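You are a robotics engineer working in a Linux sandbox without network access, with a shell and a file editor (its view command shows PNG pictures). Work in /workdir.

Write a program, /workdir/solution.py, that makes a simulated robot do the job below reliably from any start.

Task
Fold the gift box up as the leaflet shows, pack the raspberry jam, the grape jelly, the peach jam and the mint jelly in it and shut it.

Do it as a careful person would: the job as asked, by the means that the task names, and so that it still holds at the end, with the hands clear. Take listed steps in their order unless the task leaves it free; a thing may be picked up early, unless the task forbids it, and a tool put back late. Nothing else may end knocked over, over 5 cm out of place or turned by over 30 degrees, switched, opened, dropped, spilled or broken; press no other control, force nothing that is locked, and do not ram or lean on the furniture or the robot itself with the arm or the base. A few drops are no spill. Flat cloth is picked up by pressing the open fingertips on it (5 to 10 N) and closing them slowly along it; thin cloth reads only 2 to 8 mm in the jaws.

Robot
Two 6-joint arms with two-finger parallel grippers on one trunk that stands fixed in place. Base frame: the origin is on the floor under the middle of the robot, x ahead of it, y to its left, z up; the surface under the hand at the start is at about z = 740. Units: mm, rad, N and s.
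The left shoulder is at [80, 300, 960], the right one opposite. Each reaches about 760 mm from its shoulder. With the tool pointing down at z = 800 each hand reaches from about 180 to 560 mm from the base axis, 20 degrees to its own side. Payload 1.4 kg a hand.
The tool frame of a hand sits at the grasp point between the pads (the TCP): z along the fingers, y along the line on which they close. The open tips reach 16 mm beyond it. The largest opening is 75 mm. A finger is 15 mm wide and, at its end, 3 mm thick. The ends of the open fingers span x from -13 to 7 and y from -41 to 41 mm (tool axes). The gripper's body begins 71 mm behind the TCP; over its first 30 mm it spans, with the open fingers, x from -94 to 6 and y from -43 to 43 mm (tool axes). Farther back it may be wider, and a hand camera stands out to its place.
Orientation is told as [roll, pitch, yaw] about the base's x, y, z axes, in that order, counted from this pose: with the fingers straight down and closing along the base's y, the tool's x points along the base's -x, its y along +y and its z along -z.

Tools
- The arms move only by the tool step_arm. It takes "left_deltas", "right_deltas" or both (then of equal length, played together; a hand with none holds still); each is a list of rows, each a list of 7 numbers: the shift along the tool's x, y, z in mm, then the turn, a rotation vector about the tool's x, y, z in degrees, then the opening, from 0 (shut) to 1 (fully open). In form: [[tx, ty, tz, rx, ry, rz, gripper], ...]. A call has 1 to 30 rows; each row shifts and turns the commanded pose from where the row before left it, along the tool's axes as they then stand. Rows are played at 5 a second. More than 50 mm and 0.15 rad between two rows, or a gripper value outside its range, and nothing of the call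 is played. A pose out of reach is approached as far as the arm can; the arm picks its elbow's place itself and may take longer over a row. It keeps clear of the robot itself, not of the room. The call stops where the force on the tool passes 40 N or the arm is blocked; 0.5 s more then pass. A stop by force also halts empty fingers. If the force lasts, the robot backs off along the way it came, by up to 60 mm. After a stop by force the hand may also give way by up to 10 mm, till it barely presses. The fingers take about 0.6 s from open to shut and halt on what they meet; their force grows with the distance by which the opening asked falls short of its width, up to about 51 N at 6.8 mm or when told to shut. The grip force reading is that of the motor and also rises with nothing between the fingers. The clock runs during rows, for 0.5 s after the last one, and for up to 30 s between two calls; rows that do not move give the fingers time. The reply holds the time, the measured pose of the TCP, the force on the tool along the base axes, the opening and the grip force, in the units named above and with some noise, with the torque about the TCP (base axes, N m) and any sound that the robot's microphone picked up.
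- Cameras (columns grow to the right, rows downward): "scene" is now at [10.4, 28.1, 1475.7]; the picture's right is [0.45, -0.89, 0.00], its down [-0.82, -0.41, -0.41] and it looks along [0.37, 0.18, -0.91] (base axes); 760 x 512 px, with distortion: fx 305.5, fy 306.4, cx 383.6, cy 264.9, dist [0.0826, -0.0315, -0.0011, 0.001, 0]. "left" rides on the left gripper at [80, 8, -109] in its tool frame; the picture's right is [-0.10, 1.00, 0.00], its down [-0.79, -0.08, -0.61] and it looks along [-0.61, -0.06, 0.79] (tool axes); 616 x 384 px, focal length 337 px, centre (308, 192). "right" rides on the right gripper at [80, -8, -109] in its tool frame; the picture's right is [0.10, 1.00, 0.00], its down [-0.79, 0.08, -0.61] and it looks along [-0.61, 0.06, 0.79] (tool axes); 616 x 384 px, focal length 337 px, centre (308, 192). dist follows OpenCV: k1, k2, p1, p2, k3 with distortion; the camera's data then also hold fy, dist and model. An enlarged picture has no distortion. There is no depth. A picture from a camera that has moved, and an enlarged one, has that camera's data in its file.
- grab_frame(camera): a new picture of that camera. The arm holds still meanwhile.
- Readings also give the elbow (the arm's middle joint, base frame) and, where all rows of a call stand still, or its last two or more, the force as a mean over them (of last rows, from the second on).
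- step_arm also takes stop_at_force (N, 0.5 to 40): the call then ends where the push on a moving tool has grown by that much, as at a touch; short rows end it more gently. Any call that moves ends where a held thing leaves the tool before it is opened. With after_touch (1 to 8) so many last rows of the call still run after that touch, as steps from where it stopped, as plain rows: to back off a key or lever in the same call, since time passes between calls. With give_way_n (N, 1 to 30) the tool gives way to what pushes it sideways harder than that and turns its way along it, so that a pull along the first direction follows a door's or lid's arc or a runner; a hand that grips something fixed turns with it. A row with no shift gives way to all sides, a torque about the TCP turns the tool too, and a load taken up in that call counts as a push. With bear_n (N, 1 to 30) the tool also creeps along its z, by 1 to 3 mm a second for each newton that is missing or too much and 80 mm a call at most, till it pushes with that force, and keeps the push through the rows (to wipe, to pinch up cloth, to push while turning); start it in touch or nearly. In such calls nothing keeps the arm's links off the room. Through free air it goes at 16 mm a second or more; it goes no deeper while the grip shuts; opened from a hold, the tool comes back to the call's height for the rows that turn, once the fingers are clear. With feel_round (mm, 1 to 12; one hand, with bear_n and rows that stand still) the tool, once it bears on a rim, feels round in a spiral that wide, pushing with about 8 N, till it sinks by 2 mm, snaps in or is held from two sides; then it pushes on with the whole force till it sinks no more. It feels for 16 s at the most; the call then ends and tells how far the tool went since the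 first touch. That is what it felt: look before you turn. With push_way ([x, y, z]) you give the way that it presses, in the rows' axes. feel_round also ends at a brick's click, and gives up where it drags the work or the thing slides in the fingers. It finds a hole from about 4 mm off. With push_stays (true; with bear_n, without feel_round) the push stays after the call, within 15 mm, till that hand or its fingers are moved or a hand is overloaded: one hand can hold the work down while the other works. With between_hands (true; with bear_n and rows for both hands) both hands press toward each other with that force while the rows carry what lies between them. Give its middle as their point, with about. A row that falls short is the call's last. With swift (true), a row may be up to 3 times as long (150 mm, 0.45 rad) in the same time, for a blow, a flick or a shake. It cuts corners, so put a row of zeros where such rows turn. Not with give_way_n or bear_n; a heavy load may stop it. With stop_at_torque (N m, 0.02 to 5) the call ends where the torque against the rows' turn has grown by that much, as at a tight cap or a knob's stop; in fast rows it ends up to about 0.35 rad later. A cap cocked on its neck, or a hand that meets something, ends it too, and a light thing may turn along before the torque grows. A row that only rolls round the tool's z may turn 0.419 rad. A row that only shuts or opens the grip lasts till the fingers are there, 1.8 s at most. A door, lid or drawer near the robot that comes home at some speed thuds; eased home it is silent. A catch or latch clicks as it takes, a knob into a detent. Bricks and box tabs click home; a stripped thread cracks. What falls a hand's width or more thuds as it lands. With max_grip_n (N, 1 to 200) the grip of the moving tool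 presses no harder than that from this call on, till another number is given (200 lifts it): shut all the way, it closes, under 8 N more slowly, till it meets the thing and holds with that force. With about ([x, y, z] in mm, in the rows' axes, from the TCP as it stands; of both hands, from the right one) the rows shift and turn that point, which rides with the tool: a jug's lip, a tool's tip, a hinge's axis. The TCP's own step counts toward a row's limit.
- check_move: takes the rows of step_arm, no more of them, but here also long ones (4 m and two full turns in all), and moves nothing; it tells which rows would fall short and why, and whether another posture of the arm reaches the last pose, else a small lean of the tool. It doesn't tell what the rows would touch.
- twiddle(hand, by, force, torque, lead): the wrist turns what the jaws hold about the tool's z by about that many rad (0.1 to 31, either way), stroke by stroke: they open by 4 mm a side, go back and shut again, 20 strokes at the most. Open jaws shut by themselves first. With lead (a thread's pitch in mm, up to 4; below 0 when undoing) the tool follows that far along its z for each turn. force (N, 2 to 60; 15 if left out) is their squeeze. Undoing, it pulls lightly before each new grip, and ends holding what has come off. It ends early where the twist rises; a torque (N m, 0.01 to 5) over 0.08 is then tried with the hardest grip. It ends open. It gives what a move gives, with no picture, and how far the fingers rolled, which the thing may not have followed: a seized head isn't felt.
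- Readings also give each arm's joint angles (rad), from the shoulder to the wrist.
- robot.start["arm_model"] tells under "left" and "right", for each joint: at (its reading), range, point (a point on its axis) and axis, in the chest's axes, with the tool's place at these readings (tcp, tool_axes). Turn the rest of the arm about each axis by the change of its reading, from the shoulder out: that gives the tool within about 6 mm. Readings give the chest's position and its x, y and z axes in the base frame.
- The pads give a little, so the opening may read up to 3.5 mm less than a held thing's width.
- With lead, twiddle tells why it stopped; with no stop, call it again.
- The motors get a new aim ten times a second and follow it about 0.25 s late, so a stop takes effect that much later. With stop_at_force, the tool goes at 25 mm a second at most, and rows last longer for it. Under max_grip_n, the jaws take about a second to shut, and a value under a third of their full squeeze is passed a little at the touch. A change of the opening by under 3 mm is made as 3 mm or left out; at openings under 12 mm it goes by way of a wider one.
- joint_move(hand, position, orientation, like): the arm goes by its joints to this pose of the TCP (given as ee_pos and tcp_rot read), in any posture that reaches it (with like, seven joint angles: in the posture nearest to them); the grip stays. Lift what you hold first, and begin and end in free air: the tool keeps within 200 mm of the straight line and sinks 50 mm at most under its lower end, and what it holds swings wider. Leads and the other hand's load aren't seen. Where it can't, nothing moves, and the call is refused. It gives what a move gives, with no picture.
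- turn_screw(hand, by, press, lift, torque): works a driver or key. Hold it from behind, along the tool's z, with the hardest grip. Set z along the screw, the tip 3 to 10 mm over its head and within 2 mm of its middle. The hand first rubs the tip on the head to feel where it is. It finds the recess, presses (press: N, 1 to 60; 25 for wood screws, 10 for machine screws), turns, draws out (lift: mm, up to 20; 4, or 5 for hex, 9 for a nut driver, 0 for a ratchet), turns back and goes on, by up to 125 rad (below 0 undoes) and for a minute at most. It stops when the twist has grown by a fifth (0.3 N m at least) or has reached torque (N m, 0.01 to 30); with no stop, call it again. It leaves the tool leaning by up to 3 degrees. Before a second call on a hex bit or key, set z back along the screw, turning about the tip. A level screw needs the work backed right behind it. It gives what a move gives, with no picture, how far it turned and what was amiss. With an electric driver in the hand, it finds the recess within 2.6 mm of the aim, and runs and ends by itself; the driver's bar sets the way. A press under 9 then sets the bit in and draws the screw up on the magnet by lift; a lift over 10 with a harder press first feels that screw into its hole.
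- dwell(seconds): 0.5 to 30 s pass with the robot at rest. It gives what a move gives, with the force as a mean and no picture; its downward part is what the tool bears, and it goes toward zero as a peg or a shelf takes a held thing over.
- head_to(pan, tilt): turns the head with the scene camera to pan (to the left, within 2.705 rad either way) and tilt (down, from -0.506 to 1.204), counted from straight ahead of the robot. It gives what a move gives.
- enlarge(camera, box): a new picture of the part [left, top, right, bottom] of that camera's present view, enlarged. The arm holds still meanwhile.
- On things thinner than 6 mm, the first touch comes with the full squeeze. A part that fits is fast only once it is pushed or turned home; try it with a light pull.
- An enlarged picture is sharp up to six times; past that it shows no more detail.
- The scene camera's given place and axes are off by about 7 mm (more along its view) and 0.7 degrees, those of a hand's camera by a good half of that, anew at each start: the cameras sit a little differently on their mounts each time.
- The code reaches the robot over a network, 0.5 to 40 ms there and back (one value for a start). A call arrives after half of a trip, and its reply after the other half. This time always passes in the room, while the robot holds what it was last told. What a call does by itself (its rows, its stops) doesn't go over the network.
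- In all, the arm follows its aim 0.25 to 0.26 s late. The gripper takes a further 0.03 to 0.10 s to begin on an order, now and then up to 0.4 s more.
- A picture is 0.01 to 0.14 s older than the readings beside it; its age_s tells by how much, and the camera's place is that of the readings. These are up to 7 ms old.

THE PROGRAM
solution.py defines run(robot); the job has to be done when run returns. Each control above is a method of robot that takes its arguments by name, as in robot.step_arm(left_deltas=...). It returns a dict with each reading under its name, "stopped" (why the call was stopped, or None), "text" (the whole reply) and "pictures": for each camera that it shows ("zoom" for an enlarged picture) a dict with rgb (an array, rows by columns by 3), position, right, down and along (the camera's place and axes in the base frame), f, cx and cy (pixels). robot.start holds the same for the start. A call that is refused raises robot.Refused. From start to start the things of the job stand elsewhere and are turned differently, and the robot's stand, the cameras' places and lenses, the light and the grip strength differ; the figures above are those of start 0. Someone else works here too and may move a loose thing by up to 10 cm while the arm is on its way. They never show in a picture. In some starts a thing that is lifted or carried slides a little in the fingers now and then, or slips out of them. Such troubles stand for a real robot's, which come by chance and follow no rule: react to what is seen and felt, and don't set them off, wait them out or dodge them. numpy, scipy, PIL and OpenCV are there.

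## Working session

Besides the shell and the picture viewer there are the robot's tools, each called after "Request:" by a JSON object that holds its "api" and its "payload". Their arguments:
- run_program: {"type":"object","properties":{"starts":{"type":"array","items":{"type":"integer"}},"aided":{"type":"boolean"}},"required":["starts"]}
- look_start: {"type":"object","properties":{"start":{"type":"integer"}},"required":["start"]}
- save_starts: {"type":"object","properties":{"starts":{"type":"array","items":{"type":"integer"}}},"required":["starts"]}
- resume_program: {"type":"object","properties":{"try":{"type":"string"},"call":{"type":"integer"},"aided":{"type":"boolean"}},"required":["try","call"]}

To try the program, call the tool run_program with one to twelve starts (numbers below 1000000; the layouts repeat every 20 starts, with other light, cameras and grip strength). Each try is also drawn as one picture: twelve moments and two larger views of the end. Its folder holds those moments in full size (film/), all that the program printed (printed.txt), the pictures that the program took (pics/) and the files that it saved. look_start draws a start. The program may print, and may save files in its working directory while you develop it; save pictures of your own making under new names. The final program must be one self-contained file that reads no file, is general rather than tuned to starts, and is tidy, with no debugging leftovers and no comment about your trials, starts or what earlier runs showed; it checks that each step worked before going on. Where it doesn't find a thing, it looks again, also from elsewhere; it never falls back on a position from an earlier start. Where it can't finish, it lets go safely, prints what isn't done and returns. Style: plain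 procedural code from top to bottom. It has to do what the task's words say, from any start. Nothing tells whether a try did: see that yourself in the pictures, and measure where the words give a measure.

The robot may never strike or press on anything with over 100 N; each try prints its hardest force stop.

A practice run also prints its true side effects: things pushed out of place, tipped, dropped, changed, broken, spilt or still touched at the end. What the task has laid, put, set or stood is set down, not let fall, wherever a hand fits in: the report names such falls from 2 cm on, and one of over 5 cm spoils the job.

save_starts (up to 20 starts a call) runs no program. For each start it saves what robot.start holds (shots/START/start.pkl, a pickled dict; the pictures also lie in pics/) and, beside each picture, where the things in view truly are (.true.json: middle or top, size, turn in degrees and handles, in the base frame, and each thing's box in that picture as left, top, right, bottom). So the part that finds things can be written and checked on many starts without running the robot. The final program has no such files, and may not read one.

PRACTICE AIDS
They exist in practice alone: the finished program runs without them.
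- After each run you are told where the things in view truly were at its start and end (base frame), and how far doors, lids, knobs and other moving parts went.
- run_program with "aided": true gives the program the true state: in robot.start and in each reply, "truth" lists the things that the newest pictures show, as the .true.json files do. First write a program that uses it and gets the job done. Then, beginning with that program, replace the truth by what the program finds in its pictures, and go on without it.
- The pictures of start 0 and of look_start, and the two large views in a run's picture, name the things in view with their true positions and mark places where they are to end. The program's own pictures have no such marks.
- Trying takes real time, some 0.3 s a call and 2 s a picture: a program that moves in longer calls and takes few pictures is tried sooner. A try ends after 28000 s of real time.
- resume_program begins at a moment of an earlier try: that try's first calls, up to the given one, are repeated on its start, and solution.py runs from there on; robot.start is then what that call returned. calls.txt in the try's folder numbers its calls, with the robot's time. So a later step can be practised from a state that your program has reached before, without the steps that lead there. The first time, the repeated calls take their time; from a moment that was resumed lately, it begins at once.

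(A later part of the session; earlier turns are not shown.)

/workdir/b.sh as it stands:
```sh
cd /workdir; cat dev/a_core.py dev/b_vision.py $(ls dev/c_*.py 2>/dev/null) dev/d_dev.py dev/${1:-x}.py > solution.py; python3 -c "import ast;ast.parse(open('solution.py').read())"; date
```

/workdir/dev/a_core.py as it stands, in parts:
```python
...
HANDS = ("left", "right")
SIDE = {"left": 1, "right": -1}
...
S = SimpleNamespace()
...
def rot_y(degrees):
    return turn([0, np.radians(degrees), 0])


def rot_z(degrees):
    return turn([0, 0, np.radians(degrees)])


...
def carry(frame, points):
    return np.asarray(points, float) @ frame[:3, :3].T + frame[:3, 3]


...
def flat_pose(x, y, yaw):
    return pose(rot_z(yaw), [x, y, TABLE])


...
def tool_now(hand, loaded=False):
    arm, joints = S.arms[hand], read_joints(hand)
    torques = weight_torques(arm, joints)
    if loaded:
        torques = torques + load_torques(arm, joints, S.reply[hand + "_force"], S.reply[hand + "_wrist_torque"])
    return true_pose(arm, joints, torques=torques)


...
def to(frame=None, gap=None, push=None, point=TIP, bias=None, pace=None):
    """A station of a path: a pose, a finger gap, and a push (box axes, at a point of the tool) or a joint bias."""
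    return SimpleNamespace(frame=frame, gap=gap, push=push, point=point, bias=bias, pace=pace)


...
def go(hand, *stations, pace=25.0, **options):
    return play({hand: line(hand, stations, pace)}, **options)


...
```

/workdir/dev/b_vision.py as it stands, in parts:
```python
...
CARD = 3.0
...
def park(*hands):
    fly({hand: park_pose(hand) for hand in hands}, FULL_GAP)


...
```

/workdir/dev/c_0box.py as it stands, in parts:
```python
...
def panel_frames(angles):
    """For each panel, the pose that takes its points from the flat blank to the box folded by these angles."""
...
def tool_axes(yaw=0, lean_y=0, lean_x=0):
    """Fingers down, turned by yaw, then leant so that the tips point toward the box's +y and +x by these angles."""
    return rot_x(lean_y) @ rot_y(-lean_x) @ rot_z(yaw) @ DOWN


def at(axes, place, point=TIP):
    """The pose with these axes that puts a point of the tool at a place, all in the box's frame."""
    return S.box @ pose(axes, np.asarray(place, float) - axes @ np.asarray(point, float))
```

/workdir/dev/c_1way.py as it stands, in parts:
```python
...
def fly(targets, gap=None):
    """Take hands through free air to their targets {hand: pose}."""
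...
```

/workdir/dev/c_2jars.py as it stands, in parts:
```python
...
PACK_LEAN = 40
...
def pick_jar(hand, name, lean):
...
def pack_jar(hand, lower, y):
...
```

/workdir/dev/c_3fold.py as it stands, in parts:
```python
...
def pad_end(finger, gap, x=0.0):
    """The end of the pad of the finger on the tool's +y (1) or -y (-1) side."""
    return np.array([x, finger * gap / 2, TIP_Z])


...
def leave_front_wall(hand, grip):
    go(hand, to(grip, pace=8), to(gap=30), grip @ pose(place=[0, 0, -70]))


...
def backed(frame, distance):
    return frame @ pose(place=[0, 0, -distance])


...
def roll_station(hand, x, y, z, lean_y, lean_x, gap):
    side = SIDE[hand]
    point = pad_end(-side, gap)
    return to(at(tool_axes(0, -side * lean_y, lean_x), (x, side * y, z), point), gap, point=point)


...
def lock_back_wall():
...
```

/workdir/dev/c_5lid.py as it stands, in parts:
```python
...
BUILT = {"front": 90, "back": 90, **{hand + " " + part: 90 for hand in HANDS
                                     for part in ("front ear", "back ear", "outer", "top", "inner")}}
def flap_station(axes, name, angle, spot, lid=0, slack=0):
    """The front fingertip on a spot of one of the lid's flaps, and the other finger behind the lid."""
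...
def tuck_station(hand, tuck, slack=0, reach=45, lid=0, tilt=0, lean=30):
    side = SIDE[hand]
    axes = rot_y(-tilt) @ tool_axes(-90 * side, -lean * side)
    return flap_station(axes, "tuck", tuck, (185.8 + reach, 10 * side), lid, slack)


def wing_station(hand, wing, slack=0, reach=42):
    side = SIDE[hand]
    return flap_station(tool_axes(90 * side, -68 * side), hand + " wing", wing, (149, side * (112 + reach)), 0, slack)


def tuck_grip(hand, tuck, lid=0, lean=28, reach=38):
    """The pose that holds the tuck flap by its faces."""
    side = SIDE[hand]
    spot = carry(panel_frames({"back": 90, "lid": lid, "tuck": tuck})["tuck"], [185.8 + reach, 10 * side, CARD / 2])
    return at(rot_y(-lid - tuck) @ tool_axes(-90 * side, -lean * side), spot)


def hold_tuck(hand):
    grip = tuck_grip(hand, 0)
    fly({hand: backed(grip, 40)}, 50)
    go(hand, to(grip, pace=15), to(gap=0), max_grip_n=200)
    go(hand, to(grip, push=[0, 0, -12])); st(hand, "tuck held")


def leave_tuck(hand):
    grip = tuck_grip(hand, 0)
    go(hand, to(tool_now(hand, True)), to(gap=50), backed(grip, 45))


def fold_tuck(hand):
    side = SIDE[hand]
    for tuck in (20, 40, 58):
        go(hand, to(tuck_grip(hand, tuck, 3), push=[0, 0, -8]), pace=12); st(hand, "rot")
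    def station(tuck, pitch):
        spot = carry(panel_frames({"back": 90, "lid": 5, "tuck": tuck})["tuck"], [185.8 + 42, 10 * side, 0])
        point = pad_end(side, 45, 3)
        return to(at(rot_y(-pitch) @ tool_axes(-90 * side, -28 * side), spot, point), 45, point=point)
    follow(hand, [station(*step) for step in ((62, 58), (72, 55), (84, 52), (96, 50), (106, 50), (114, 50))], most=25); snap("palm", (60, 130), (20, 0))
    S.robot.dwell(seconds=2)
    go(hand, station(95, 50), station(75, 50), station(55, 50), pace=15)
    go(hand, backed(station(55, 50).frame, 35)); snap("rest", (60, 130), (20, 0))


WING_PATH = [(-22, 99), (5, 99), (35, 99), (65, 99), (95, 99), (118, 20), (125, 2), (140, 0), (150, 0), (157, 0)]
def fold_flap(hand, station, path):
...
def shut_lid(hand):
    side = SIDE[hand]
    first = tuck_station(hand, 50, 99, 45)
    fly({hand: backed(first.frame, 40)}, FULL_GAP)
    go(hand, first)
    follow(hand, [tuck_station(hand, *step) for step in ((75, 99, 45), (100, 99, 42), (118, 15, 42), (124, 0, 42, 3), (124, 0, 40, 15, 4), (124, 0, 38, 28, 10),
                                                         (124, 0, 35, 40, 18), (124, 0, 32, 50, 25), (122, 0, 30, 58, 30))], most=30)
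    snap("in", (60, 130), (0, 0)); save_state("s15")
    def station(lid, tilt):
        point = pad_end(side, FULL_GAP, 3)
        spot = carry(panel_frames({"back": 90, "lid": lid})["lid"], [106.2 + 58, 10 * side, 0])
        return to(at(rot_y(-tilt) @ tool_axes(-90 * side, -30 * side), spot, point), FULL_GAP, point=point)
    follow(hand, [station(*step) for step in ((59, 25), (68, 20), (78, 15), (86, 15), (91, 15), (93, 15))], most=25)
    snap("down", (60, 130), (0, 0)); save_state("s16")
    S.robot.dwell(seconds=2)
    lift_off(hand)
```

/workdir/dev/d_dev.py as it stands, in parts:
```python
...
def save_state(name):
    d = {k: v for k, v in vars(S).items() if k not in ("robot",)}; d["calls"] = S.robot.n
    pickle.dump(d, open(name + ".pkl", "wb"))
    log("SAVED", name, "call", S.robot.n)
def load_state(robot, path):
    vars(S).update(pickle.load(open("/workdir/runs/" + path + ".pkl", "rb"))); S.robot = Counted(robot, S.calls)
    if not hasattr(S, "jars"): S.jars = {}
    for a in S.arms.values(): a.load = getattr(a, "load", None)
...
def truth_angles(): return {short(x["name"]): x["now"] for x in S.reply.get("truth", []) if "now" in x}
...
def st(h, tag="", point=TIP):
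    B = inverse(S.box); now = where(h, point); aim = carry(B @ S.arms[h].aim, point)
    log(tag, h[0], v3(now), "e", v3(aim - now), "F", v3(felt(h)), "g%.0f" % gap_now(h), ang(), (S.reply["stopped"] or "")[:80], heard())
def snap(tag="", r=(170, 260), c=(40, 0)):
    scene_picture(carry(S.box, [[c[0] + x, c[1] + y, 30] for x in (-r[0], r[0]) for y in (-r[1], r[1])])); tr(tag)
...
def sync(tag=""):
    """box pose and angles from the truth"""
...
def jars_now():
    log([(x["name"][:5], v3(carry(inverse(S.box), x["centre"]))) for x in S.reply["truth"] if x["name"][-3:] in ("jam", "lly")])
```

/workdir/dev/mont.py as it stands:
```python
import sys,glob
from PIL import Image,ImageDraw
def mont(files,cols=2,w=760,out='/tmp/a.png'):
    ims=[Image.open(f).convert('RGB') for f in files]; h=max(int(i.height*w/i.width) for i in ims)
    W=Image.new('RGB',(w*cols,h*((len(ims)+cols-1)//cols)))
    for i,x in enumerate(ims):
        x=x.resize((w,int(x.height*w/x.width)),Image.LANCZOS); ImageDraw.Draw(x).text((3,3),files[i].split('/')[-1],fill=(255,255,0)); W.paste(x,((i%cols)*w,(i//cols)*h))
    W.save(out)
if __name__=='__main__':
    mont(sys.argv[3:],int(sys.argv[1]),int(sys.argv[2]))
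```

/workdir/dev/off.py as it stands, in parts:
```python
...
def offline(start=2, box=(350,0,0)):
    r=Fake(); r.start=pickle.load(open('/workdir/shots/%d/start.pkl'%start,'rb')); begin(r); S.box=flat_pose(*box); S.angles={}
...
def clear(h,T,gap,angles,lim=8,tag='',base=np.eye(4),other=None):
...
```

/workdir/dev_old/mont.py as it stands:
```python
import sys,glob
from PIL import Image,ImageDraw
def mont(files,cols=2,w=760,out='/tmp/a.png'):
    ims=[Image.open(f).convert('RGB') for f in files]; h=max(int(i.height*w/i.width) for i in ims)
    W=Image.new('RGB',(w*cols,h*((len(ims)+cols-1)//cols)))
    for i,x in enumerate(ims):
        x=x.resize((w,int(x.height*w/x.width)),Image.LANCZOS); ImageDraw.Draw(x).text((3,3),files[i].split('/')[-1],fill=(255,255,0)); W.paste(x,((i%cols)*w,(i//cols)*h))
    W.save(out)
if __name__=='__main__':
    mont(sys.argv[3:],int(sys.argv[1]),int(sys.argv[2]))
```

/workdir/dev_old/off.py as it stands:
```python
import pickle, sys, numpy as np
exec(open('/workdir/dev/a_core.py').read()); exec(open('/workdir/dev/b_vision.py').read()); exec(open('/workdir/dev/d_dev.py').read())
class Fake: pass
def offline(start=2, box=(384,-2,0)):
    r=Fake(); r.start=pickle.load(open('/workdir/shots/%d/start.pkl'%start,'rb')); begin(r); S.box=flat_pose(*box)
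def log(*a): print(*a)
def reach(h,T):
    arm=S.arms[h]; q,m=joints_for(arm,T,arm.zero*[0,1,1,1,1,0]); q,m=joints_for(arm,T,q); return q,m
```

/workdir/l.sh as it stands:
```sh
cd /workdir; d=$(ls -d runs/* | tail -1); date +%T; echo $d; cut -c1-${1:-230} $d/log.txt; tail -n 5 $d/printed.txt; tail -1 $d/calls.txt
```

View /tmp/a.png

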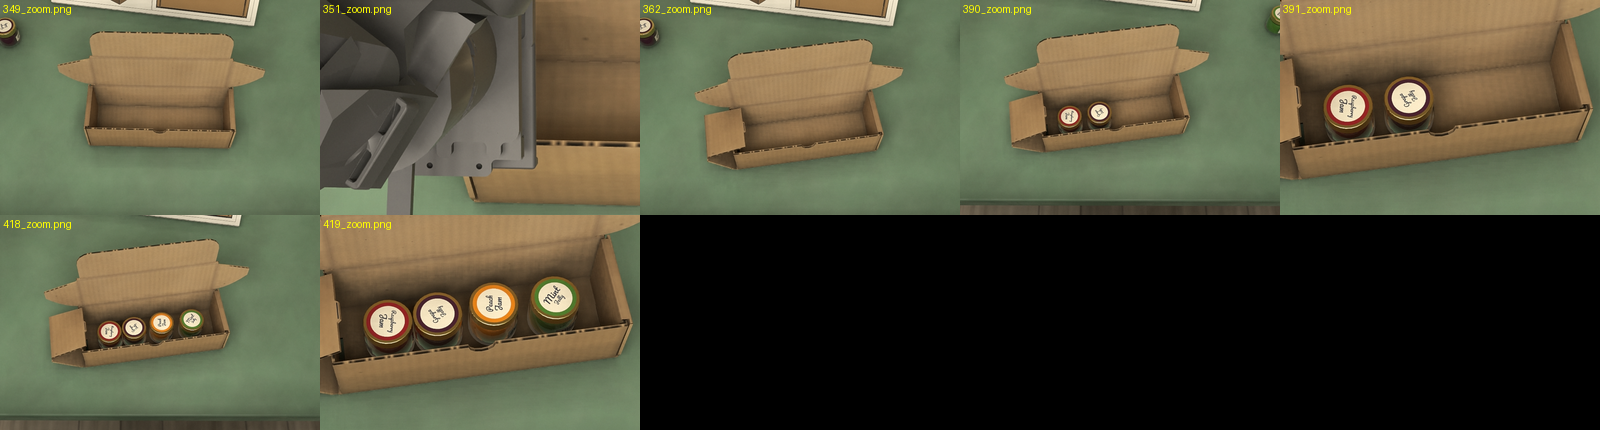

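```bash
cd /workdir; cat > /tmp/t.py <<'E'
exec(open('/workdir/dev/off.py').read())
offline(2,(400,-9,0))
arm=S.arms['left']
boxes=[(395,0,0),(380,-12,6),(380,12,-6),(410,12,6),(410,-12,-6),(380,12,6)]
for yaw in (90,-90):
 for lean in (45,55,65):
  for tw in (0,12):
    es=[]
    for b in boxes:
        S.box=flat_pose(*b); e=9
        for w,sl in ((-22,99),(65,99),(100,99),(125,2),(157,0)):
            s=flap_station(rot_z(tw)@tool_axes(yaw,-lean),'left wing',w,(149,154),0,sl); e=min(e,reach('left',s.frame)[1])
        es.append(round(e,2))
    S.box=flat_pose(395,0,0); s=flap_station(rot_z(tw)@tool_axes(yaw,-lean),'left wing',157,(149,154),0,0)
    print(yaw,lean,tw,es,end=' '); clear('left',s.frame,s.gap,{**BUILT,'left wing':157},3,'',other=('right',tuck_grip('right',0),3))
for b in boxes:
    S.box=flat_pose(*b); print(b,[round(reach('left',f)[1],2) for f in (backed(tuck_grip('left',0),40),tuck_grip('left',0),tuck_grip('left',58,3),tuck_station('left',50,99).frame,tuck_station('left',122,0,30,58,30).frame)], reach('left',backed(tuck_grip('left',0),40))[0][2].round(2))
E
python3 /tmp/t.py
```

```text
90 45 0 [np.float64(0.25), np.float64(0.04), np.float64(0.43), np.float64(0.15), np.float64(0.36), np.float64(0.14)]  l j5 0.25 q2 1.90 w [ 417.  238. 1022.] | f+/LW -1@z16, f-/lid 0@z16, f-/tuck 0@z-34, f-/LW 0@z-16, hands 64
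90 45 12 [np.float64(-1.12), np.float64(-4.19), np.float64(0.13), np.float64(-2.57), np.float64(0.06), np.float64(-2.86)]  l MISS 11 j5 0.02 q2 2.14 w [ 370.  240. 1017.] | f+/LW -1@z16, f-/lid -1@z6, f-/LW -1@z-2, hands 62
90 55 0 [np.float64(0.25), np.float64(-0.04), np.float64(0.45), np.float64(0.14), np.float64(0.39), np.float64(0.13)]  l j5 0.26 q2 1.94 w [416. 252. 991.] | f+/LW -1@z16, f-/lid 0@z16, f-/LW 0@z-18, hands 90
90 55 12 [np.float64(-1.8), np.float64(-5.1), np.float64(0.11), np.float64(-3.4), np.float64(0.03), np.float64(-3.65)]  l MISS 18 j5 0.02 q2 2.21 w [360. 253. 984.] | f+/LW -1@z16, f-/lid -1@z12, f-/LW -1@z-10, hands 89
90 65 0 [np.float64(0.23), np.float64(-1.42), np.float64(0.33), np.float64(0.08), np.float64(0.33), np.float64(0.07)]  l j5 0.23 q2 1.97 w [413. 261. 959.] | f+/LW -0@z16, f-/lid 0@z16, f-/LW 0@z-22, hands 108
90 65 12 [np.float64(-3.49), np.float64(-6.95), np.float64(0.05), np.float64(-5.23), np.float64(-1.26), np.float64(-5.44)]  l MISS 35 j5 0.02 q2 2.27 w [349. 263. 945.] | f+/LW -1@z16, f-/lid -1@z10, f-/LW -1@z-2, hands 108
-90 45 0 [np.float64(0.65), np.float64(0.47), np.float64(0.49), np.float64(0.6), np.float64(0.43), np.float64(0.45)]  l j4 0.80 q2 1.78 w [ 407.  177. 1086.] | f+/lid 0@z16, f+/tuck 0@z-20, f+/LW 1@z-32, f-/LW -1@z16, body/tuck -1, hands 50
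-90 45 12 [np.float64(0.5), np.float64(0.34), np.float64(0.55), np.float64(0.45), np.float64(0.71), np.float64(0.31)]  l j4 0.89 q2 1.95 w [ 376.  182. 1081.] | f+/lid -1@z-2, f+/tuck -1@z-24, f+/LW -1@z-20, f-/LW -1@z14, body/tuck -1, hands 49
-90 55 0 [np.float64(0.57), np.float64(0.36), np.float64(0.41), np.float64(0.5), np.float64(0.42), np.float64(0.36)]  l j4 0.62 q2 1.88 w [ 403.  203. 1065.] | f+/lid 0@z16, f+/tuck 0@z-20, f+/LW 0@z-30, f-/LW -1@z12, hands 68
-90 55 12 [np.float64(0.38), np.float64(0.19), np.float64(0.45), np.float64(0.31), np.float64(0.6), np.float64(0.18)]  l j4 0.73 q2 2.08 w [ 364.  208. 1057.] | f+/lid -1@z-4, f+/tuck -1@z-12, f+/LW -1@z-18, f-/LW -1@z10, hands 66
-90 65 0 [np.float64(0.4), np.float64(0.25), np.float64(0.26), np.float64(0.4), np.float64(0.36), np.float64(0.27)]  l j4 0.44 q2 1.96 w [ 399.  226. 1040.] | f+/lid 0@z16, f+/tuck 0@z-22, f+/LW 0@z-24, f-/LW -1@z16, hands 85
-90 65 12 [np.float64(0.26), np.float64(0.06), np.float64(0.36), np.float64(0.18), np.float64(0.42), np.float64(0.05)]  l j4 0.58 q2 2.20 w [ 351.  230. 1026.] | f+/lid -1@z6, f+/tuck -0@z-12, f+/LW -1@z-14, f-/LW -1@z14, hands 85
(395, 0, 0) [np.float64(0.34), np.float64(0.48), np.float64(0.04), np.float64(0.53), np.float64(0.25)] 1.06
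(380, -12, 6) [np.float64(0.46), np.float64(0.58), np.float64(0.1), np.float64(0.64), np.float64(0.27)] 1.21
(380, 12, -6) [np.float64(0.31), np.float64(0.45), np.float64(-0.08), np.float64(0.5), np.float64(0.16)] 1.11
(410, 12, 6) [np.float64(0.38), np.float64(0.51), np.float64(0.08), np.float64(0.57), np.float64(0.28)] 1.1
(410, -12, -6) [np.float64(0.17), np.float64(0.33), np.float64(0.08), np.float64(0.37), np.float64(0.33)] 0.75
(380, 12, 6) [np.float64(0.46), np.float64(0.59), np.float64(0.01), np.float64(0.65), np.float64(0.19)] 1.29
```

```bash
cd /workdir; sed -i 's/tool_axes(90 \* side, -68 \* side), hand + " wing"/tool_axes(-90 * side, -62 * side), hand + " wing"/; s/\[185.8 + reach, 10 \* side, CARD \/ 2\]/[185.8 + reach, 20 * side, CARD \/ 2]/; s/\[185.8 + 42, 10 \* side, 0\]/[185.8 + 42, 20 * side, 0]/; s/for tuck in (20, 40, 58)/for tuck in (20, 40, 56)/; s/((62, 58), (72, 55)/((60, 56), (72, 54)/' dev/c_5lid.py
cat > dev/x.py <<'E'
def run(robot):
    load_state(robot, "036_start2/s6")
    hand, holder, side, grip = "left", "right", 1, S.grip
    def rs(gap, z, y=None):
        s = roll_station(hand, 10, y or 124 - max(gap, 10), z, 0, 35, max(gap, 10)); s.gap = gap; return s
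    go(hand, rs(26, 32), rs(18, 34)); st(hand, "up")
    for force in (20, 35, 200):
        go(hand, rs(0, 34), max_grip_n=force); st(hand, "pinch %.1f" % S.reply["left_grip_force"])
        for z in (28, 22, 16, 10):
            go(hand, rs(0, z), pace=4); st(hand, "drag")
            if truth_angles().get("left top", 0) > 84: break
        here = tool_now(hand, True)
        go(hand, here)
        if truth_angles().get("left top", 0) > 76: break
        go(hand, rs(0, 34), max_grip_n=4); st(hand, "again")
    go(hand, to(gap=30), max_grip_n=200); go(hand, backed(S.arms[hand].aim, 90)); st(hand, "off"); snap("", (60, 70), (0, 120))
    leave_front_wall(holder, grip); S.angles.update(BUILT); S.angles["back"] = 75
    S.jars = {"r": (502, 373), "g": (597, 288), "p": (500, -422), "m": (593, -352)}
    park(*HANDS); sync("rolled"); S.angles.update(BUILT); S.angles["back"] = 75
    lock_back_wall()
    park(*HANDS); sync("locked"); S.angles.update(BUILT); save_state("s11")
    for hand, name, lower, y in (("left", "r", 58, 75), ("left", "g", 8, 27), ("right", "p", -40, -18), ("right", "m", -71, -68)):
        pick_jar(hand, name, PACK_LEAN); pack_jar(hand, lower, y)
        if name in "m": park(*HANDS); sync("packed"); jars_now()
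    S.angles = dict(BUILT); save_state("s12")
    hold_tuck("right"); fold_flap("left", wing_station, WING_PATH); S.angles["left wing"] = 90; leave_tuck("right"); park("right")
    hold_tuck("left"); fold_flap("right", wing_station, WING_PATH); S.angles["right wing"] = 90; park("right"); save_state("s13")
    fold_tuck("left"); S.angles["tuck"] = 62; save_state("s14")
    shut_lid("left"); park("left"); sync("shut")
E
sh b.sh
```

```text
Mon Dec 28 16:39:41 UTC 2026
```

Request:
{"api": "resume_program", "payload": {"try": "036_start2", "call": 272, "aided": true}}

```text
start 2: the program ran to its end; ended at 589 s after 162 calls; force stops 0; side effects: none; picture: runs/041_start2/film.png
truly, at the start (base frame, mm): gift box middle [384.0, -2.0, 741.0], turned -88.0 degrees; raspberry jam middle [479.0, 220.0, 761.0], turned -178.0 degrees; gift box inside top [388.0, -2.0, 743.0], turned -88.0 degrees; grape jelly middle [597.0, 288.0, 761.0], turned 22.0 degrees; peach jam middle [460.0, -335.0, 761.0], turned -1.0 degrees; mint jelly middle [593.0, -352.0, 761.0], turned -43.0 degrees; gift box left outer wall middle [379.0, 154.0, 741.0], turned to -0.0 degrees (shut 90.0, open 0.0); gift box left wall top middle [378.0, 190.0, 741.0], turned to -0.0 degrees (shut 90.0, open 0.0); gift box left front ear middle [308.0, 133.0, 741.0], turned to -0.0 degrees (shut 90.0, open 0.0); gift box left inner wall middle [377.0, 224.0, 741.0], turned to -0.0 degrees (shut 90.0, open 0.0); gift box left back ear middle [452.0, 138.0, 741.0], turned to 0.0 degrees (shut 90.0, open 0.0); gift box right front ear middle [316.0, -142.0, 741.0], turned to -0.0 degrees (shut 90.0, open 0.0); gift box left lid wing middle [525.0, 137.0, 741.0], turned to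 0.0 degrees (shut 90.0, open 0.0); gift box front wall middle [310.0, -4.0, 741.0], turned to -0.0 degrees (shut 90.0, open 0.0); gift box right outer wall middle [388.0, -158.0, 741.0], turned to -0.0 degrees (shut 90.0, open 0.0); gift box right wall top middle [389.0, -194.0, 741.0], turned to -0.0 degrees (shut 90.0, open 0.0)
truly, at the end (base frame, mm): gift box middle [403.0, -12.0, 741.0], turned -91.0 degrees; raspberry jam middle [408.0, 65.0, 764.0], turned -177.0 degrees; grape jelly middle [405.0, 21.0, 764.0], turned 20.0 degrees; mint jelly middle [391.0, -27.0, 764.0], turned 82.0 degrees; gift box right wall top middle [401.0, -132.0, 807.0], turned to 83.3 degrees (shut 90.0, open 0.0); gift box right lid wing middle [398.0, -123.0, 812.0], turned to 92.0 degrees (shut 90.0, open 0.0); gift box right outer wall middle [401.0, -135.0, 774.0], turned to 89.6 degrees (shut 90.0, open 0.0); gift box left wall top middle [405.0, 108.0, 807.0], turned to 82.3 degrees (shut 90.0, open 0.0); gift box right inner wall middle [401.0, -128.0, 776.0], turned to 96.1 degrees (shut 90.0, open 0.0); gift box left lid wing middle [402.0, 99.0, 812.0], turned to 94.4 degrees (shut 90.0, open 0.0); gift box left outer wall middle [405.0, 112.0, 774.0], turned to 89.6 degrees (shut 90.0, open 0.0); gift box left inner wall middle [405.0, 105.0, 776.0], turned to 97.0 degrees (shut 90.0, open 0.0)
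truly, parts that move: gift box left outer wall turns from 90 (shut) to 0 (open) degrees: -0 at the start, -0 to 90.4 on the way, 89.6 at the end; gift box left wall top turns from 90 (shut) to 0 (open) degrees: -0 at the start, -0 to 99.8 on the way, 82.3 at the end; gift box left front ear turns from 90 (shut) to 0 (open) degrees: -0 at the start, -0 to 90 on the way, 89.3 at the end; gift box left inner wall turns from 90 (shut) to 0 (open) degrees: -0 at the start, -0 to 110.3 on the way, 97 at the end; gift box left back ear turns from 90 (shut) to 0 (open) degrees: 0 at the start, 0 to 90 on the way, 89.3 at the end; gift box right front ear turns from 90 (shut) to 0 (open) degrees: -0 at the start, -0 to 89.3 on the way, 89.3 at the end; gift box left lid wing turns from 90 (shut) to 0 (open) degrees: 0 at the start, -0.7 to 162 on the way, 94.4 at the end; gift box front wall turns from 90 (shut) to 0 (open) degrees: -0 at the start, -0 to 91.1 on the way, 91 at the end
```

```bash
cd /workdir; sh l.sh 150 | grep -v -e "jar " -e "set ";  python3 dev/mont.py 5 320 $(ls runs/041_start2/pics/*zoom.png | tail -n 10)
```

```text
16:46:36
runs/041_start2
 375.1 up l 8,116,35 e 0,0,0 F 0,0,-1 g18 back=68 front=91 LBE=89 LFE=89 LI=90 LO=89 LT=79 RFE=89 RI=98 RO=90 RT=81 stopped in row 2 (left hand): the 
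 376.0 pinch 10.3 l 9,119,34 e 1,0,0 F -2,1,0 g11 LI=108 LT=69  
 376.9 drag l 12,119,33 e -2,0,-5 F -5,1,13 g9 front=89 LI=110  
 377.8 drag l 17,118,33 e -7,1,-11 F -7,2,19 g9 LI=108 LT=72  
 378.8 drag l 19,118,29 e -9,1,-13 F -11,1,25 g9 LI=100 LT=81  heard: click
 379.7 drag l 22,117,24 e -12,2,-14 F -11,2,26 g9   
 383.1 off l -32,115,95 e -2,2,0 F 2,-1,0 g30 LI=97  
 383.1  TRUTH ([402.0, -9.0, 742.0], -90.0, 0) 
 388.0 rolled TRUTH ([401.0, -7.0, 741.0], -90.0, 0) RBE=89
 399.3 behind TRUTH ([403.0, -7.0, 741.0], -90.0, 0) 
 400.9  f r 103,-62,156 e -2,2,-1 F 1,0,0 g0 back=77 lid=2  
 401.8  f r 79,-59,163 e 0,-1,-1 F 3,-1,0 g0 back=88  
 402.8  f r 66,-60,166 e -4,0,-1 F 2,0,-2 g0 lid=1  
 403.5  f r 65,-63,168 e -14,3,-2 F 7,-2,1 g0 back=90  the left forearm leant on something, up to 9 N
 405.8 back r 99,-197,160 e 2,-3,-5 F -2,1,0 g0   the left forearm leant on something, up to 6 N
 411.5 locked TRUTH ([401.0, -9.0, 741.0], -91.0, 0) 
 411.5 SAVED s11 call 301
 413.7 moved (502, 373) (509.0, 380.0)
 414.6 moved (509.0, 380.0) (566.0, 437.0)
 459.3 tight way right 704.3 15
 467.9 tight way right 2004.0 20
 492.6 packed TRUTH ([401.0, -9.0, 741.0], -91.0, 0) RI=96 RT=83
 492.6 [('raspb', '6,77,24'), ('grape', '2,33,24'), ('peach', '3,-88,25'), ('mint ', '-12,-15,24')]
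 492.6 SAVED s12 call 354
 499.5 tuck held r 44,-20,182 e -3,0,2 F 1,0,17 g2   right hand out of reach, approached as far as the arm can: row 5 (row 5: the arm would meet the o
 504.5  f l 43,154,108 e -3,0,1 F 3,1,0 g75 LW=12  
 505.4  f l 22,149,108 e -3,-2,1 F 0,0,-1 g75 back=91 LW=38 tuck=-2  
 506.4  f l 0,133,107 e 4,-2,2 F 2,2,0 g75 LW=77  
 507.3  f l -4,110,110 e 3,0,-1 F 1,2,-1 g75 LW=106  
 508.2  f l 3,92,110 e 1,1,-1 F 1,2,0 g59 LW=130  
 509.4  f l 6,89,108 e 0,0,1 F 0,0,0 g39 LW=136  
 510.7  f l 13,82,109 e 1,-1,0 F -1,1,-1 g30 LW=148  
 511.9  f l 19,75,111 e 0,1,-2 F -1,1,1 g24 LW=158  
 513.2  f l 22,74,108 e 2,0,1 F -1,2,0 g19 LW=162  
 513.2 over TRUTH ([401.0, -9.0, 741.0], -91.0, 0) 
 518.9 rest TRUTH ([401.0, -9.0, 741.0], -91.0, 0) LW=94
 528.2 tuck held l 44,23,182 e -2,-3,1 F 0,0,16 g2 lid=-1 tuck=0  
 533.2  f r 42,-154,109 e -3,0,0 F 3,-1,0 g75 RW=9  
 534.2  f r 22,-149,109 e -4,2,0 F -1,1,-1 g75 RW=32  
 535.1  f r 1,-132,108 e 3,0,1 F 1,-1,-2 g75 RW=68  
 536.0  f r -2,-111,109 e 1,1,0 F 2,-1,0 g75 RW=94  
 536.9  f r 3,-93,110 e 1,0,-1 F 2,-1,-1 g59 RW=118  
 538.2  f r 6,-89,109 e 0,0,0 F 1,-1,-2 g39 RW=126  
 538.9  f r 13,-82,108 e 0,1,1 F -1,-2,0 g27 RW=143  
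 540.1  f r 18,-76,109 e 1,0,0 F -1,-1,0 g24 RW=152  
 541.4  f r 22,-73,108 e 1,-1,1 F -2,-1,1 g19 RW=159  
 541.4 over TRUTH ([401.0, -9.0, 741.0], -91.0, 0) 
 547.2 rest TRUTH ([401.0, -9.0, 741.0], -91.0, 0) RW=92
 551.1 SAVED s13 call 397
 552.4 rot l 19,22,180 e 4,-2,1 F -3,1,15 g2 lid=8 tuck=13  
 553.5 rot l 14,22,174 e -3,-2,-1 F -3,1,12 g2 back=88 lid=6 tuck=38  
 554.6 rot l 7,22,167 e -3,-2,-2 F -3,2,12 g2 tuck=55  
 555.8  f l -6,29,154 e 3,-9,11 F 2,1,6 g46 back=91 lid=20 tuck=38  
 556.7  f l -6,27,152 e 0,-7,4 F 0,2,3 g46 tuck=34  
 557.5  f l -6,20,151 e -2,0,-3 F 1,2,3 g46 lid=22  
 558.2  f l -3,16,148 e -4,4,-9 F 0,3,6 g46 lid=23 tuck=31  
 559.0  f l -2,13,140 e -3,7,-8 F -1,0,6 g46 lid=28 tuck=26  
 559.7  f l -2,16,129 e 0,4,-2 F 2,0,5 g46 lid=36  
 559.7 palm TRUTH ([401.0, -9.0, 741.0], -91.0, 0) 
 564.5 rest TRUTH ([400.0, -9.0, 741.0], -91.0, 0) lid=18
 564.5 SAVED s14 call 411
 568.5  f l 1,8,159 e -2,2,0 F 3,-2,0 g75 lid=20  
 569.5  f l 2,8,143 e -2,2,-3 F -1,0,1 g75 lid=26  
 570.4  f l -5,9,132 e 9,1,-4 F 0,0,6 g54 lid=37  
 571.6  f l 14,9,119 e -12,1,2 F 2,0,2 g37 lid=29  
 572.6  f l 7,8,116 e -14,2,-3 F 2,0,3 g37 lid=35  
 573.5  f l -8,7,108 e -7,3,-4 F 4,-1,4 g37 lid=52  
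 574.5  f l -17,7,97 e -4,3,-3 F 4,-1,4 g34 lid=65  
 576.0  f l -27,10,85 e 3,0,1 F 2,-1,2 g30 lid=78  
 576.7  f l -28,10,78 e 0,0,0 F 2,0,3 g31 lid=84  
 576.7 in TRUTH ([400.0, -9.0, 741.0], -91.0, 0) 
 576.7 SAVED s15 call 423
 577.8  f l -11,13,93 e 4,-3,4 F 1,0,0 g75   
 578.5  f l -15,12,88 e 3,-2,1 F -1,1,1 g75   
 579.3  f l -15,10,80 e 0,0,0 F -1,1,1 g75 tuck=27  
 580.0  f l -16,9,72 e 0,1,0 F -3,0,2 g75 lid=86  
 580.7  f l -15,9,72 e -1,1,-5 F -4,4,12 g75   
 581.4  f l -9,5,73 e -7,5,-8 F -5,3,15 g75 front=91 lid=88 tuck=30  
 581.4 down TRUTH ([403.0, -12.0, 741.0], -91.0, 0) 
 581.4 SAVED s16 call 430
 588.9 shut TRUTH ([403.0, -12.0, 741.0], -91.0, 0) 
434 588.9 s enlarge
```

View /tmp/a.png

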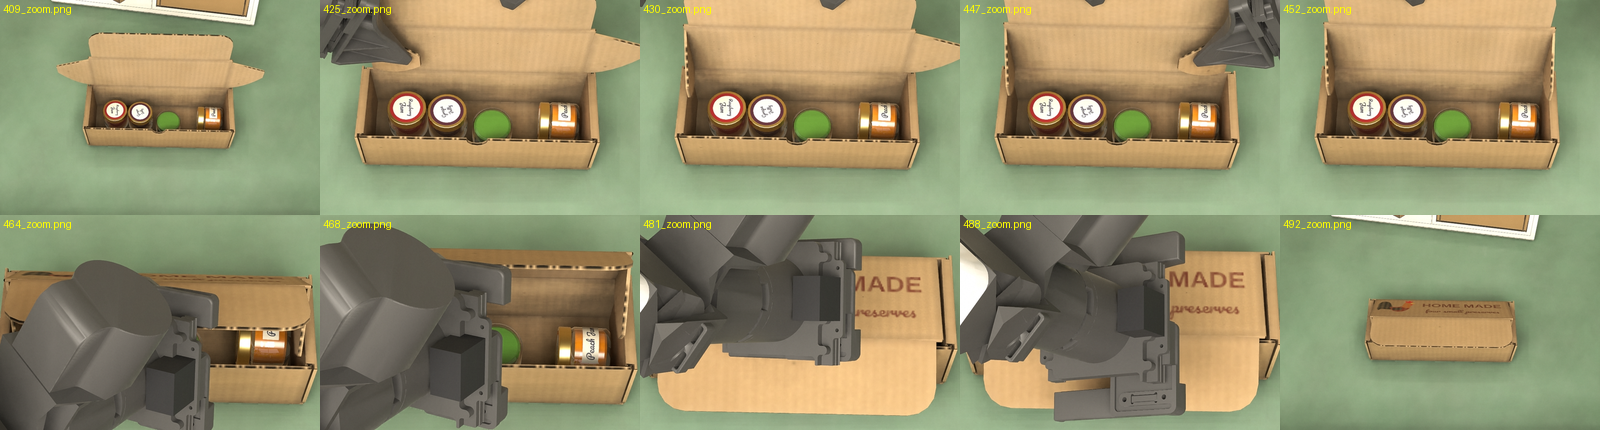

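```bash
cd /workdir; cat > /tmp/t.py <<'E'
exec(open('/workdir/dev/off.py').read())
offline(2,(400,0,0))
W={**BUILT,'left wing':92,'right wing':92}
def paddle(hand,tuck,tilt,lean,lid=5,y=70):
    side=SIDE[hand]
    spot=carry(panel_frames({'back':90,'lid':lid,'tuck':tuck})['tuck'],[245,side*y,1.5])
    axes=rot_y(90-tilt)@tool_axes(-90*side,-lean*side)
    return at(axes,spot,(-12,side*12,-25))
for lean in (65,75):
  for T,tilt in ((25,25),(60,30),(90,35),(115,38),(125,42)):
    G=paddle('left',T,tilt,lean); clear('left',G,0,{**W,'tuck':T,'lid':5},5,'lean%d T%d'%(lean,T))
def tg(hand,lid,tuck,yaw,lean,y,reach):
    side=SIDE[hand]
    return at(rot_y(-lid-tuck)@tool_axes(yaw*side,-lean*side), carry(panel_frames({'back':90,'lid':lid,'tuck':tuck})['tuck'],[185.8+reach,side*y,1.5]))
for bx in (400,420):
 S.box=flat_pose(bx,0,0)
 for lean,y in ((42,-70),):
  for T in (0,60,75,90):
    clear('left',tg('left',0,T,-90,lean,y,38),3,{**W,'tuck':T},5,'%d lean%d T%d'%(bx,lean,T))
E
python3 /tmp/t.py
```

```text
lean65 T25 l MISS 40 j3 0.02 q2 1.09 w [ 523.  173. 1053.] | f+/tuck -1@z-52, body/tuck 1
lean65 T60 l j4 0.19 q2 1.44 w [ 481.  176. 1038.] | f+/tuck -1@z-52, body/tuck -1
lean65 T90 l j4 0.21 q2 1.59 w [ 461.  178. 1017.] | f+/tuck -1@z-54, body/lid -1, body/tuck -1, body/LW -1
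lean65 T115 l j4 0.23 q2 1.60 w [462. 180. 997.] | f+/lid -1@z-54, f+/tuck -1@z-40, f+/LW -1@z-62, body/lid -1, body/tuck -1, body/LW -1
lean65 T125 l j4 0.25 q2 1.63 w [458. 181. 993.] | f+/lid -1@z-50, f+/tuck -1@z-28, f+/LW -1@z-62, f-/LW 0@z-62, body/lid -1, body/tuck -1, body/LW -1
lean75 T25 l j4 0.07 q2 1.62 w [ 455.  200. 1055.] | f+/tuck -1@z-48, body/tuck -0
lean75 T60 l j4 0.10 q2 1.87 w [ 414.  203. 1030.] | f+/tuck -1@z-58, body/tuck -1
lean75 T90 l j4 0.12 q2 1.97 w [ 400.  205. 1002.] | f+/tuck -1@z-60, body/lid -1, body/tuck -1, body/LW -1
lean75 T115 l j4 0.13 q2 1.95 w [405. 205. 980.] | f+/lid -1@z-62, f+/tuck -1@z-32, f+/LW -1@z-62, body/lid -1, body/tuck -1, body/LW -1
lean75 T125 l j4 0.15 q2 1.95 w [406. 205. 974.] | f+/lid -1@z-58, f+/tuck -1@z-28, f+/LW -1@z-62, f-/LW 1@z-62, body/lid -1, body/tuck -1, body/LW -1
400 lean42 T0 l j3 0.75 q2 1.16 w [ 412.   41. 1160.] | f+/tuck -0@z16, f-/tuck 0@z16
400 lean42 T60 l j2 0.76 q2 2.29 w [ 226.   73. 1018.] | f+/tuck -0@z16, f-/tuck 0@z16
400 lean42 T75 l j3 0.33 q2 2.39 w [207.  78. 955.] | f+/tuck 0@z16, f-/tuck -0@z16
400 lean42 T90 l MISS 42 j3 0.02 q2 2.38 w [198.  83. 888.] | f+/tuck -0@z16, f-/tuck 0@z16
420 lean42 T0 l j3 0.67 q2 1.01 w [ 432.   40. 1161.] | f+/tuck -0@z16, f-/tuck 0@z16
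420 lean42 T60 l j2 0.82 q2 2.24 w [ 244.   72. 1018.] | f+/tuck -0@z16, f-/tuck 0@z16
420 lean42 T75 l j3 0.36 q2 2.34 w [224.  76. 955.] | f+/tuck 0@z16, f-/tuck -0@z16
420 lean42 T90 l MISS 31 j3 0.02 q2 2.32 w [216.  79. 888.] | f+/tuck -0@z16, f-/tuck 0@z16
```

```bash
cd /workdir; python3 - <<'E'
s=open('dev/c_5lid.py').read()
a=s.index('def tuck_grip'); b=s.index('WING_PATH')
s=s[:a]+'''def tuck_grip(hand, y, lean, tuck=0, lid=0, pitch=None, gap=CARD):
    """The pose that has the back fingertip on the tuck flap, with the fingers along the flap unless a pitch is given."""
    side = SIDE[hand]
    spot = carry(panel_frames({"back": 90, "lid": lid, "tuck": tuck})["tuck"], [185.8 + 39, y * side, 0])
    axes = rot_y(-(lid + tuck if pitch is None else pitch)) @ tool_axes(-90 * side, -lean * side)
    return at(axes, spot, pad_end(side, gap))


def hold_tuck(hand, y=20, lean=28):
    grip = tuck_grip(hand, y, lean)
    fly({hand: backed(grip, 40)}, 50)
    go(hand, to(grip, pace=15), to(gap=0), max_grip_n=200)
    go(hand, to(grip, push=[0, 0, -10])); st(hand, "tuck held")


def leave_tuck(hand):
    grip = tool_now(hand, True)
    go(hand, grip, to(gap=50), backed(grip, 45))


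def fold_tuck(hand):
    y, lean = -55, 40
    hold_tuck(hand, y, lean)
    for tuck in (20, 40, 58, 72):
        go(hand, to(tuck_grip(hand, y, lean, tuck, 3), push=[1.5, 0, -8]), pace=12); st(hand, "rot")
    def station(tuck, pitch, gap, push=None):
        return to(tuck_grip(hand, y, lean, tuck, 3, pitch, gap), gap, push, pad_end(SIDE[hand], gap))
    for step in ((76, 74, 13), (86, 70, 18), (96, 66, 24), (106, 64, 30), (116, 64, 36)):
        go(hand, station(*step, [2.5, 0, -8]), pace=8); st(hand, "on", pad_end(SIDE[hand], step[2]))
    snap("palm", (60, 130), (20, 0))
    S.robot.dwell(seconds=2)
    go(hand, station(95, 64, 36), station(75, 64, 36), station(58, 60, 36), pace=12)
    go(hand, backed(station(58, 60, 36).frame, 45)); snap("rest", (60, 130), (20, 0))


'''+s[b:]
s=s.replace("first = tuck_station(hand, 50, 99, 45)","first = tuck_station(hand, 52, 99, 46, 2)").replace("((75, 99, 45), (100, 99, 42), (118, 15, 42), (124, 0, 42, 3),","((75, 99, 46, 3), (98, 99, 45, 4), (116, 15, 43, 4), (124, 0, 42, 5),")
open('dev/c_5lid.py','w').write(s)
E
cat > dev/x.py <<'E'
def run(robot):
    load_state(robot, "041_start2/s13")
    leave_tuck("left")
    fold_tuck("left"); S.angles["tuck"] = 62; save_state("s14")
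    shut_lid("left"); park("left"); sync("shut")
E
sh b.sh
```

```text
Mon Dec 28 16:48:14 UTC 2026
```

Request:
{"api": "resume_program", "payload": {"try": "041_start2", "call": 397, "aided": true}}

```text
start 2: the program ran to its end; ended at 598 s after 40 calls; force stops 0; side effects: none; picture: runs/042_start2/film.png
truly, at the start (base frame, mm): gift box middle [384.0, -2.0, 741.0], turned -88.0 degrees; raspberry jam middle [479.0, 220.0, 761.0], turned -178.0 degrees; gift box inside top [388.0, -2.0, 743.0], turned -88.0 degrees; grape jelly middle [597.0, 288.0, 761.0], turned 22.0 degrees; peach jam middle [460.0, -335.0, 761.0], turned -1.0 degrees; mint jelly middle [593.0, -352.0, 761.0], turned -43.0 degrees; gift box left outer wall middle [379.0, 154.0, 741.0], turned to -0.0 degrees (shut 90.0, open 0.0); gift box left wall top middle [378.0, 190.0, 741.0], turned to -0.0 degrees (shut 90.0, open 0.0); gift box left front ear middle [308.0, 133.0, 741.0], turned to -0.0 degrees (shut 90.0, open 0.0); gift box left inner wall middle [377.0, 224.0, 741.0], turned to -0.0 degrees (shut 90.0, open 0.0); gift box left back ear middle [452.0, 138.0, 741.0], turned to 0.0 degrees (shut 90.0, open 0.0); gift box right front ear middle [316.0, -142.0, 741.0], turned to -0.0 degrees (shut 90.0, open 0.0); gift box left lid wing middle [525.0, 137.0, 741.0], turned to 0.0 degrees (shut 90.0, open 0.0); gift box front wall middle [310.0, -4.0, 741.0], turned to -0.0 degrees (shut 90.0, open 0.0); gift box right outer wall middle [388.0, -158.0, 741.0], turned to -0.0 degrees (shut 90.0, open 0.0); gift box right wall top middle [389.0, -194.0, 741.0], turned to -0.0 degrees (shut 90.0, open 0.0)
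truly, at the end (base frame, mm): gift box middle [353.0, -9.0, 741.0], turned -91.0 degrees; raspberry jam middle [365.0, 68.0, 764.0], turned -177.0 degrees; gift box inside top [357.0, -9.0, 743.0], turned -91.0 degrees; grape jelly middle [359.0, 24.0, 764.0], turned 20.0 degrees; peach jam middle [357.0, -98.0, 765.0], turned 0.0 degrees; mint jelly middle [345.0, -26.0, 764.0], turned 85.0 degrees; gift box right lid wing middle [361.0, -120.0, 839.0], turned to 91.9 degrees (shut 90.0, open 0.0); gift box right wall top middle [351.0, -129.0, 807.0], turned to 83.3 degrees (shut 90.0, open 0.0); gift box left wall top middle [354.0, 111.0, 807.0], turned to 82.3 degrees (shut 90.0, open 0.0); gift box left lid wing middle [364.0, 101.0, 839.0], turned to 94.4 degrees (shut 90.0, open 0.0); gift box right outer wall middle [351.0, -133.0, 774.0], turned to 89.6 degrees (shut 90.0, open 0.0); gift box right inner wall middle [352.0, -125.0, 776.0], turned to 96.1 degrees (shut 90.0, open 0.0); gift box left front ear middle [331.0, 111.0, 772.0], turned to 89.3 degrees (shut 90.0, open 0.0); gift box left outer wall middle [354.0, 114.0, 774.0], turned to 89.6 degrees (shut 90.0, open 0.0); gift box left inner wall middle [354.0, 107.0, 776.0], turned to 97.0 degrees (shut 90.0, open 0.0)
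truly, parts that move: gift box left outer wall turns from 90 (shut) to 0 (open) degrees: -0 at the start, -0 to 90.4 on the way, 89.6 at the end; gift box left wall top turns from 90 (shut) to 0 (open) degrees: -0 at the start, -0 to 99.8 on the way, 82.3 at the end; gift box left front ear turns from 90 (shut) to 0 (open) degrees: -0 at the start, -0 to 90 on the way, 89.3 at the end; gift box left inner wall turns from 90 (shut) to 0 (open) degrees: -0 at the start, -0 to 110.3 on the way, 97 at the end; gift box left back ear turns from 90 (shut) to 0 (open) degrees: 0 at the start, 0 to 90 on the way, 89.3 at the end; gift box right front ear turns from 90 (shut) to 0 (open) degrees: -0 at the start, -0 to 89.3 on the way, 89.3 at the end; gift box left lid wing turns from 90 (shut) to 0 (open) degrees: 0 at the start, -0.7 to 162 on the way, 94.4 at the end; gift box front wall turns from 90 (shut) to 0 (open) degrees: -0 at the start, -0 to 91.1 on the way, 90.8 at the end
```

```bash
cd /workdir; sh l.sh 170 | grep -v -e "jar " -e "set ";  python3 dev/mont.py 5 320 $(ls runs/042_start2/pics/*zoom.png | tail -n 5)
```

```text
16:55:28
runs/042_start2
 557.0 tuck held l 44,-54,184 e -3,-1,1 F 1,-1,13 g2 back=90 front=90 LBE=89 LI=97 LO=90 LT=82 LW=94 RFE=89 RI=96 RO=90 RT=83  
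 558.4 rot l 22,-53,182 e 0,-2,0 F -3,1,14 g2 lid=6 tuck=15  
 559.5 rot l 13,-54,175 e -3,-1,-1 F -3,1,11 g2 back=88 tuck=38  
 560.6 rot l 5,-54,165 e -2,-1,-1 F -3,0,9 g2 LFE=89 tuck=57  
 561.7 rot l 1,-54,158 e -1,-1,-2 F -3,0,10 g2 tuck=70  
 563.0 on l 1,-53,155 e -2,-2,-1 F -2,-1,8 g14   
 563.9 on l 1,-53,149 e -3,-2,-1 F -2,-1,7 g18 tuck=82  
 564.8 on l 0,-53,141 e -2,-2,0 F -2,0,8 g22 back=90 lid=8 tuck=100  
 566.3 on l -4,-48,116 e 4,-7,19 F -1,-2,5 g31 lid=4 tuck=128  
 567.2 on l -4,-45,100 e 7,-10,28 F -2,-1,3 g36 tuck=139  
 567.2 palm TRUTH ([400.0, -9.0, 741.0], -91.0, 0) RW=92
 572.6 rest TRUTH ([400.0, -9.0, 741.0], -91.0, 0) lid=-0 tuck=58
 572.6 SAVED s14 call 415
 577.1  f l -7,11,156 e -1,-1,1 F 1,0,0 g75 lid=2 tuck=80  
 578.0  f l -9,10,140 e 1,0,-3 F 2,0,2 g75 lid=4 tuck=98  
 578.9  f l -4,10,126 e 2,0,0 F 0,0,3 g56 tuck=117  
 580.1  f l 2,8,119 e -1,2,1 F 2,0,2 g39 tuck=128  
 581.4  f l -2,8,116 e -5,2,-2 F 1,0,3 g35 lid=7 tuck=131  
 582.3  f l -4,6,110 e -11,4,-6 F 2,0,4 g35 lid=11 tuck=135  
 583.7  f l -9,6,101 e -12,4,-7 F 2,1,6 g34 lid=21 tuck=137  
 585.4  f l -10,5,96 e -1,1,-1 F 0,0,3 g32 lid=26 tuck=141 stopped in row 2 (left hand): the held thing left the tool; the commanded pose i stopped in row 2 (left hand): 
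 585.4 in TRUTH ([400.0, -9.0, 741.0], -91.0, 0) 
 585.4 SAVED s15 call 426
 587.0  f l -3,6,104 e -5,4,-7 F 1,0,1 g75 tuck=79  
 587.7  f l 0,6,101 e -11,4,-12 F 1,1,4 g75   
 588.4  f l -12,4,84 e -3,6,-4 F -1,1,8 g75 lid=18 tuck=83  
 589.2  f l -11,2,83 e -5,8,-11 F -2,1,19 g75 tuck=86  
 589.9  f l -9,5,77 e -7,5,-11 F -6,3,28 g75 back=88 lid=23  
 589.9 down TRUTH ([353.0, -9.0, 741.0], -91.0, 0) 
 589.9 SAVED s16 call 432
 598.3 shut TRUTH ([353.0, -9.0, 741.0], -91.0, 0) 
437 598.3 s enlarge
```

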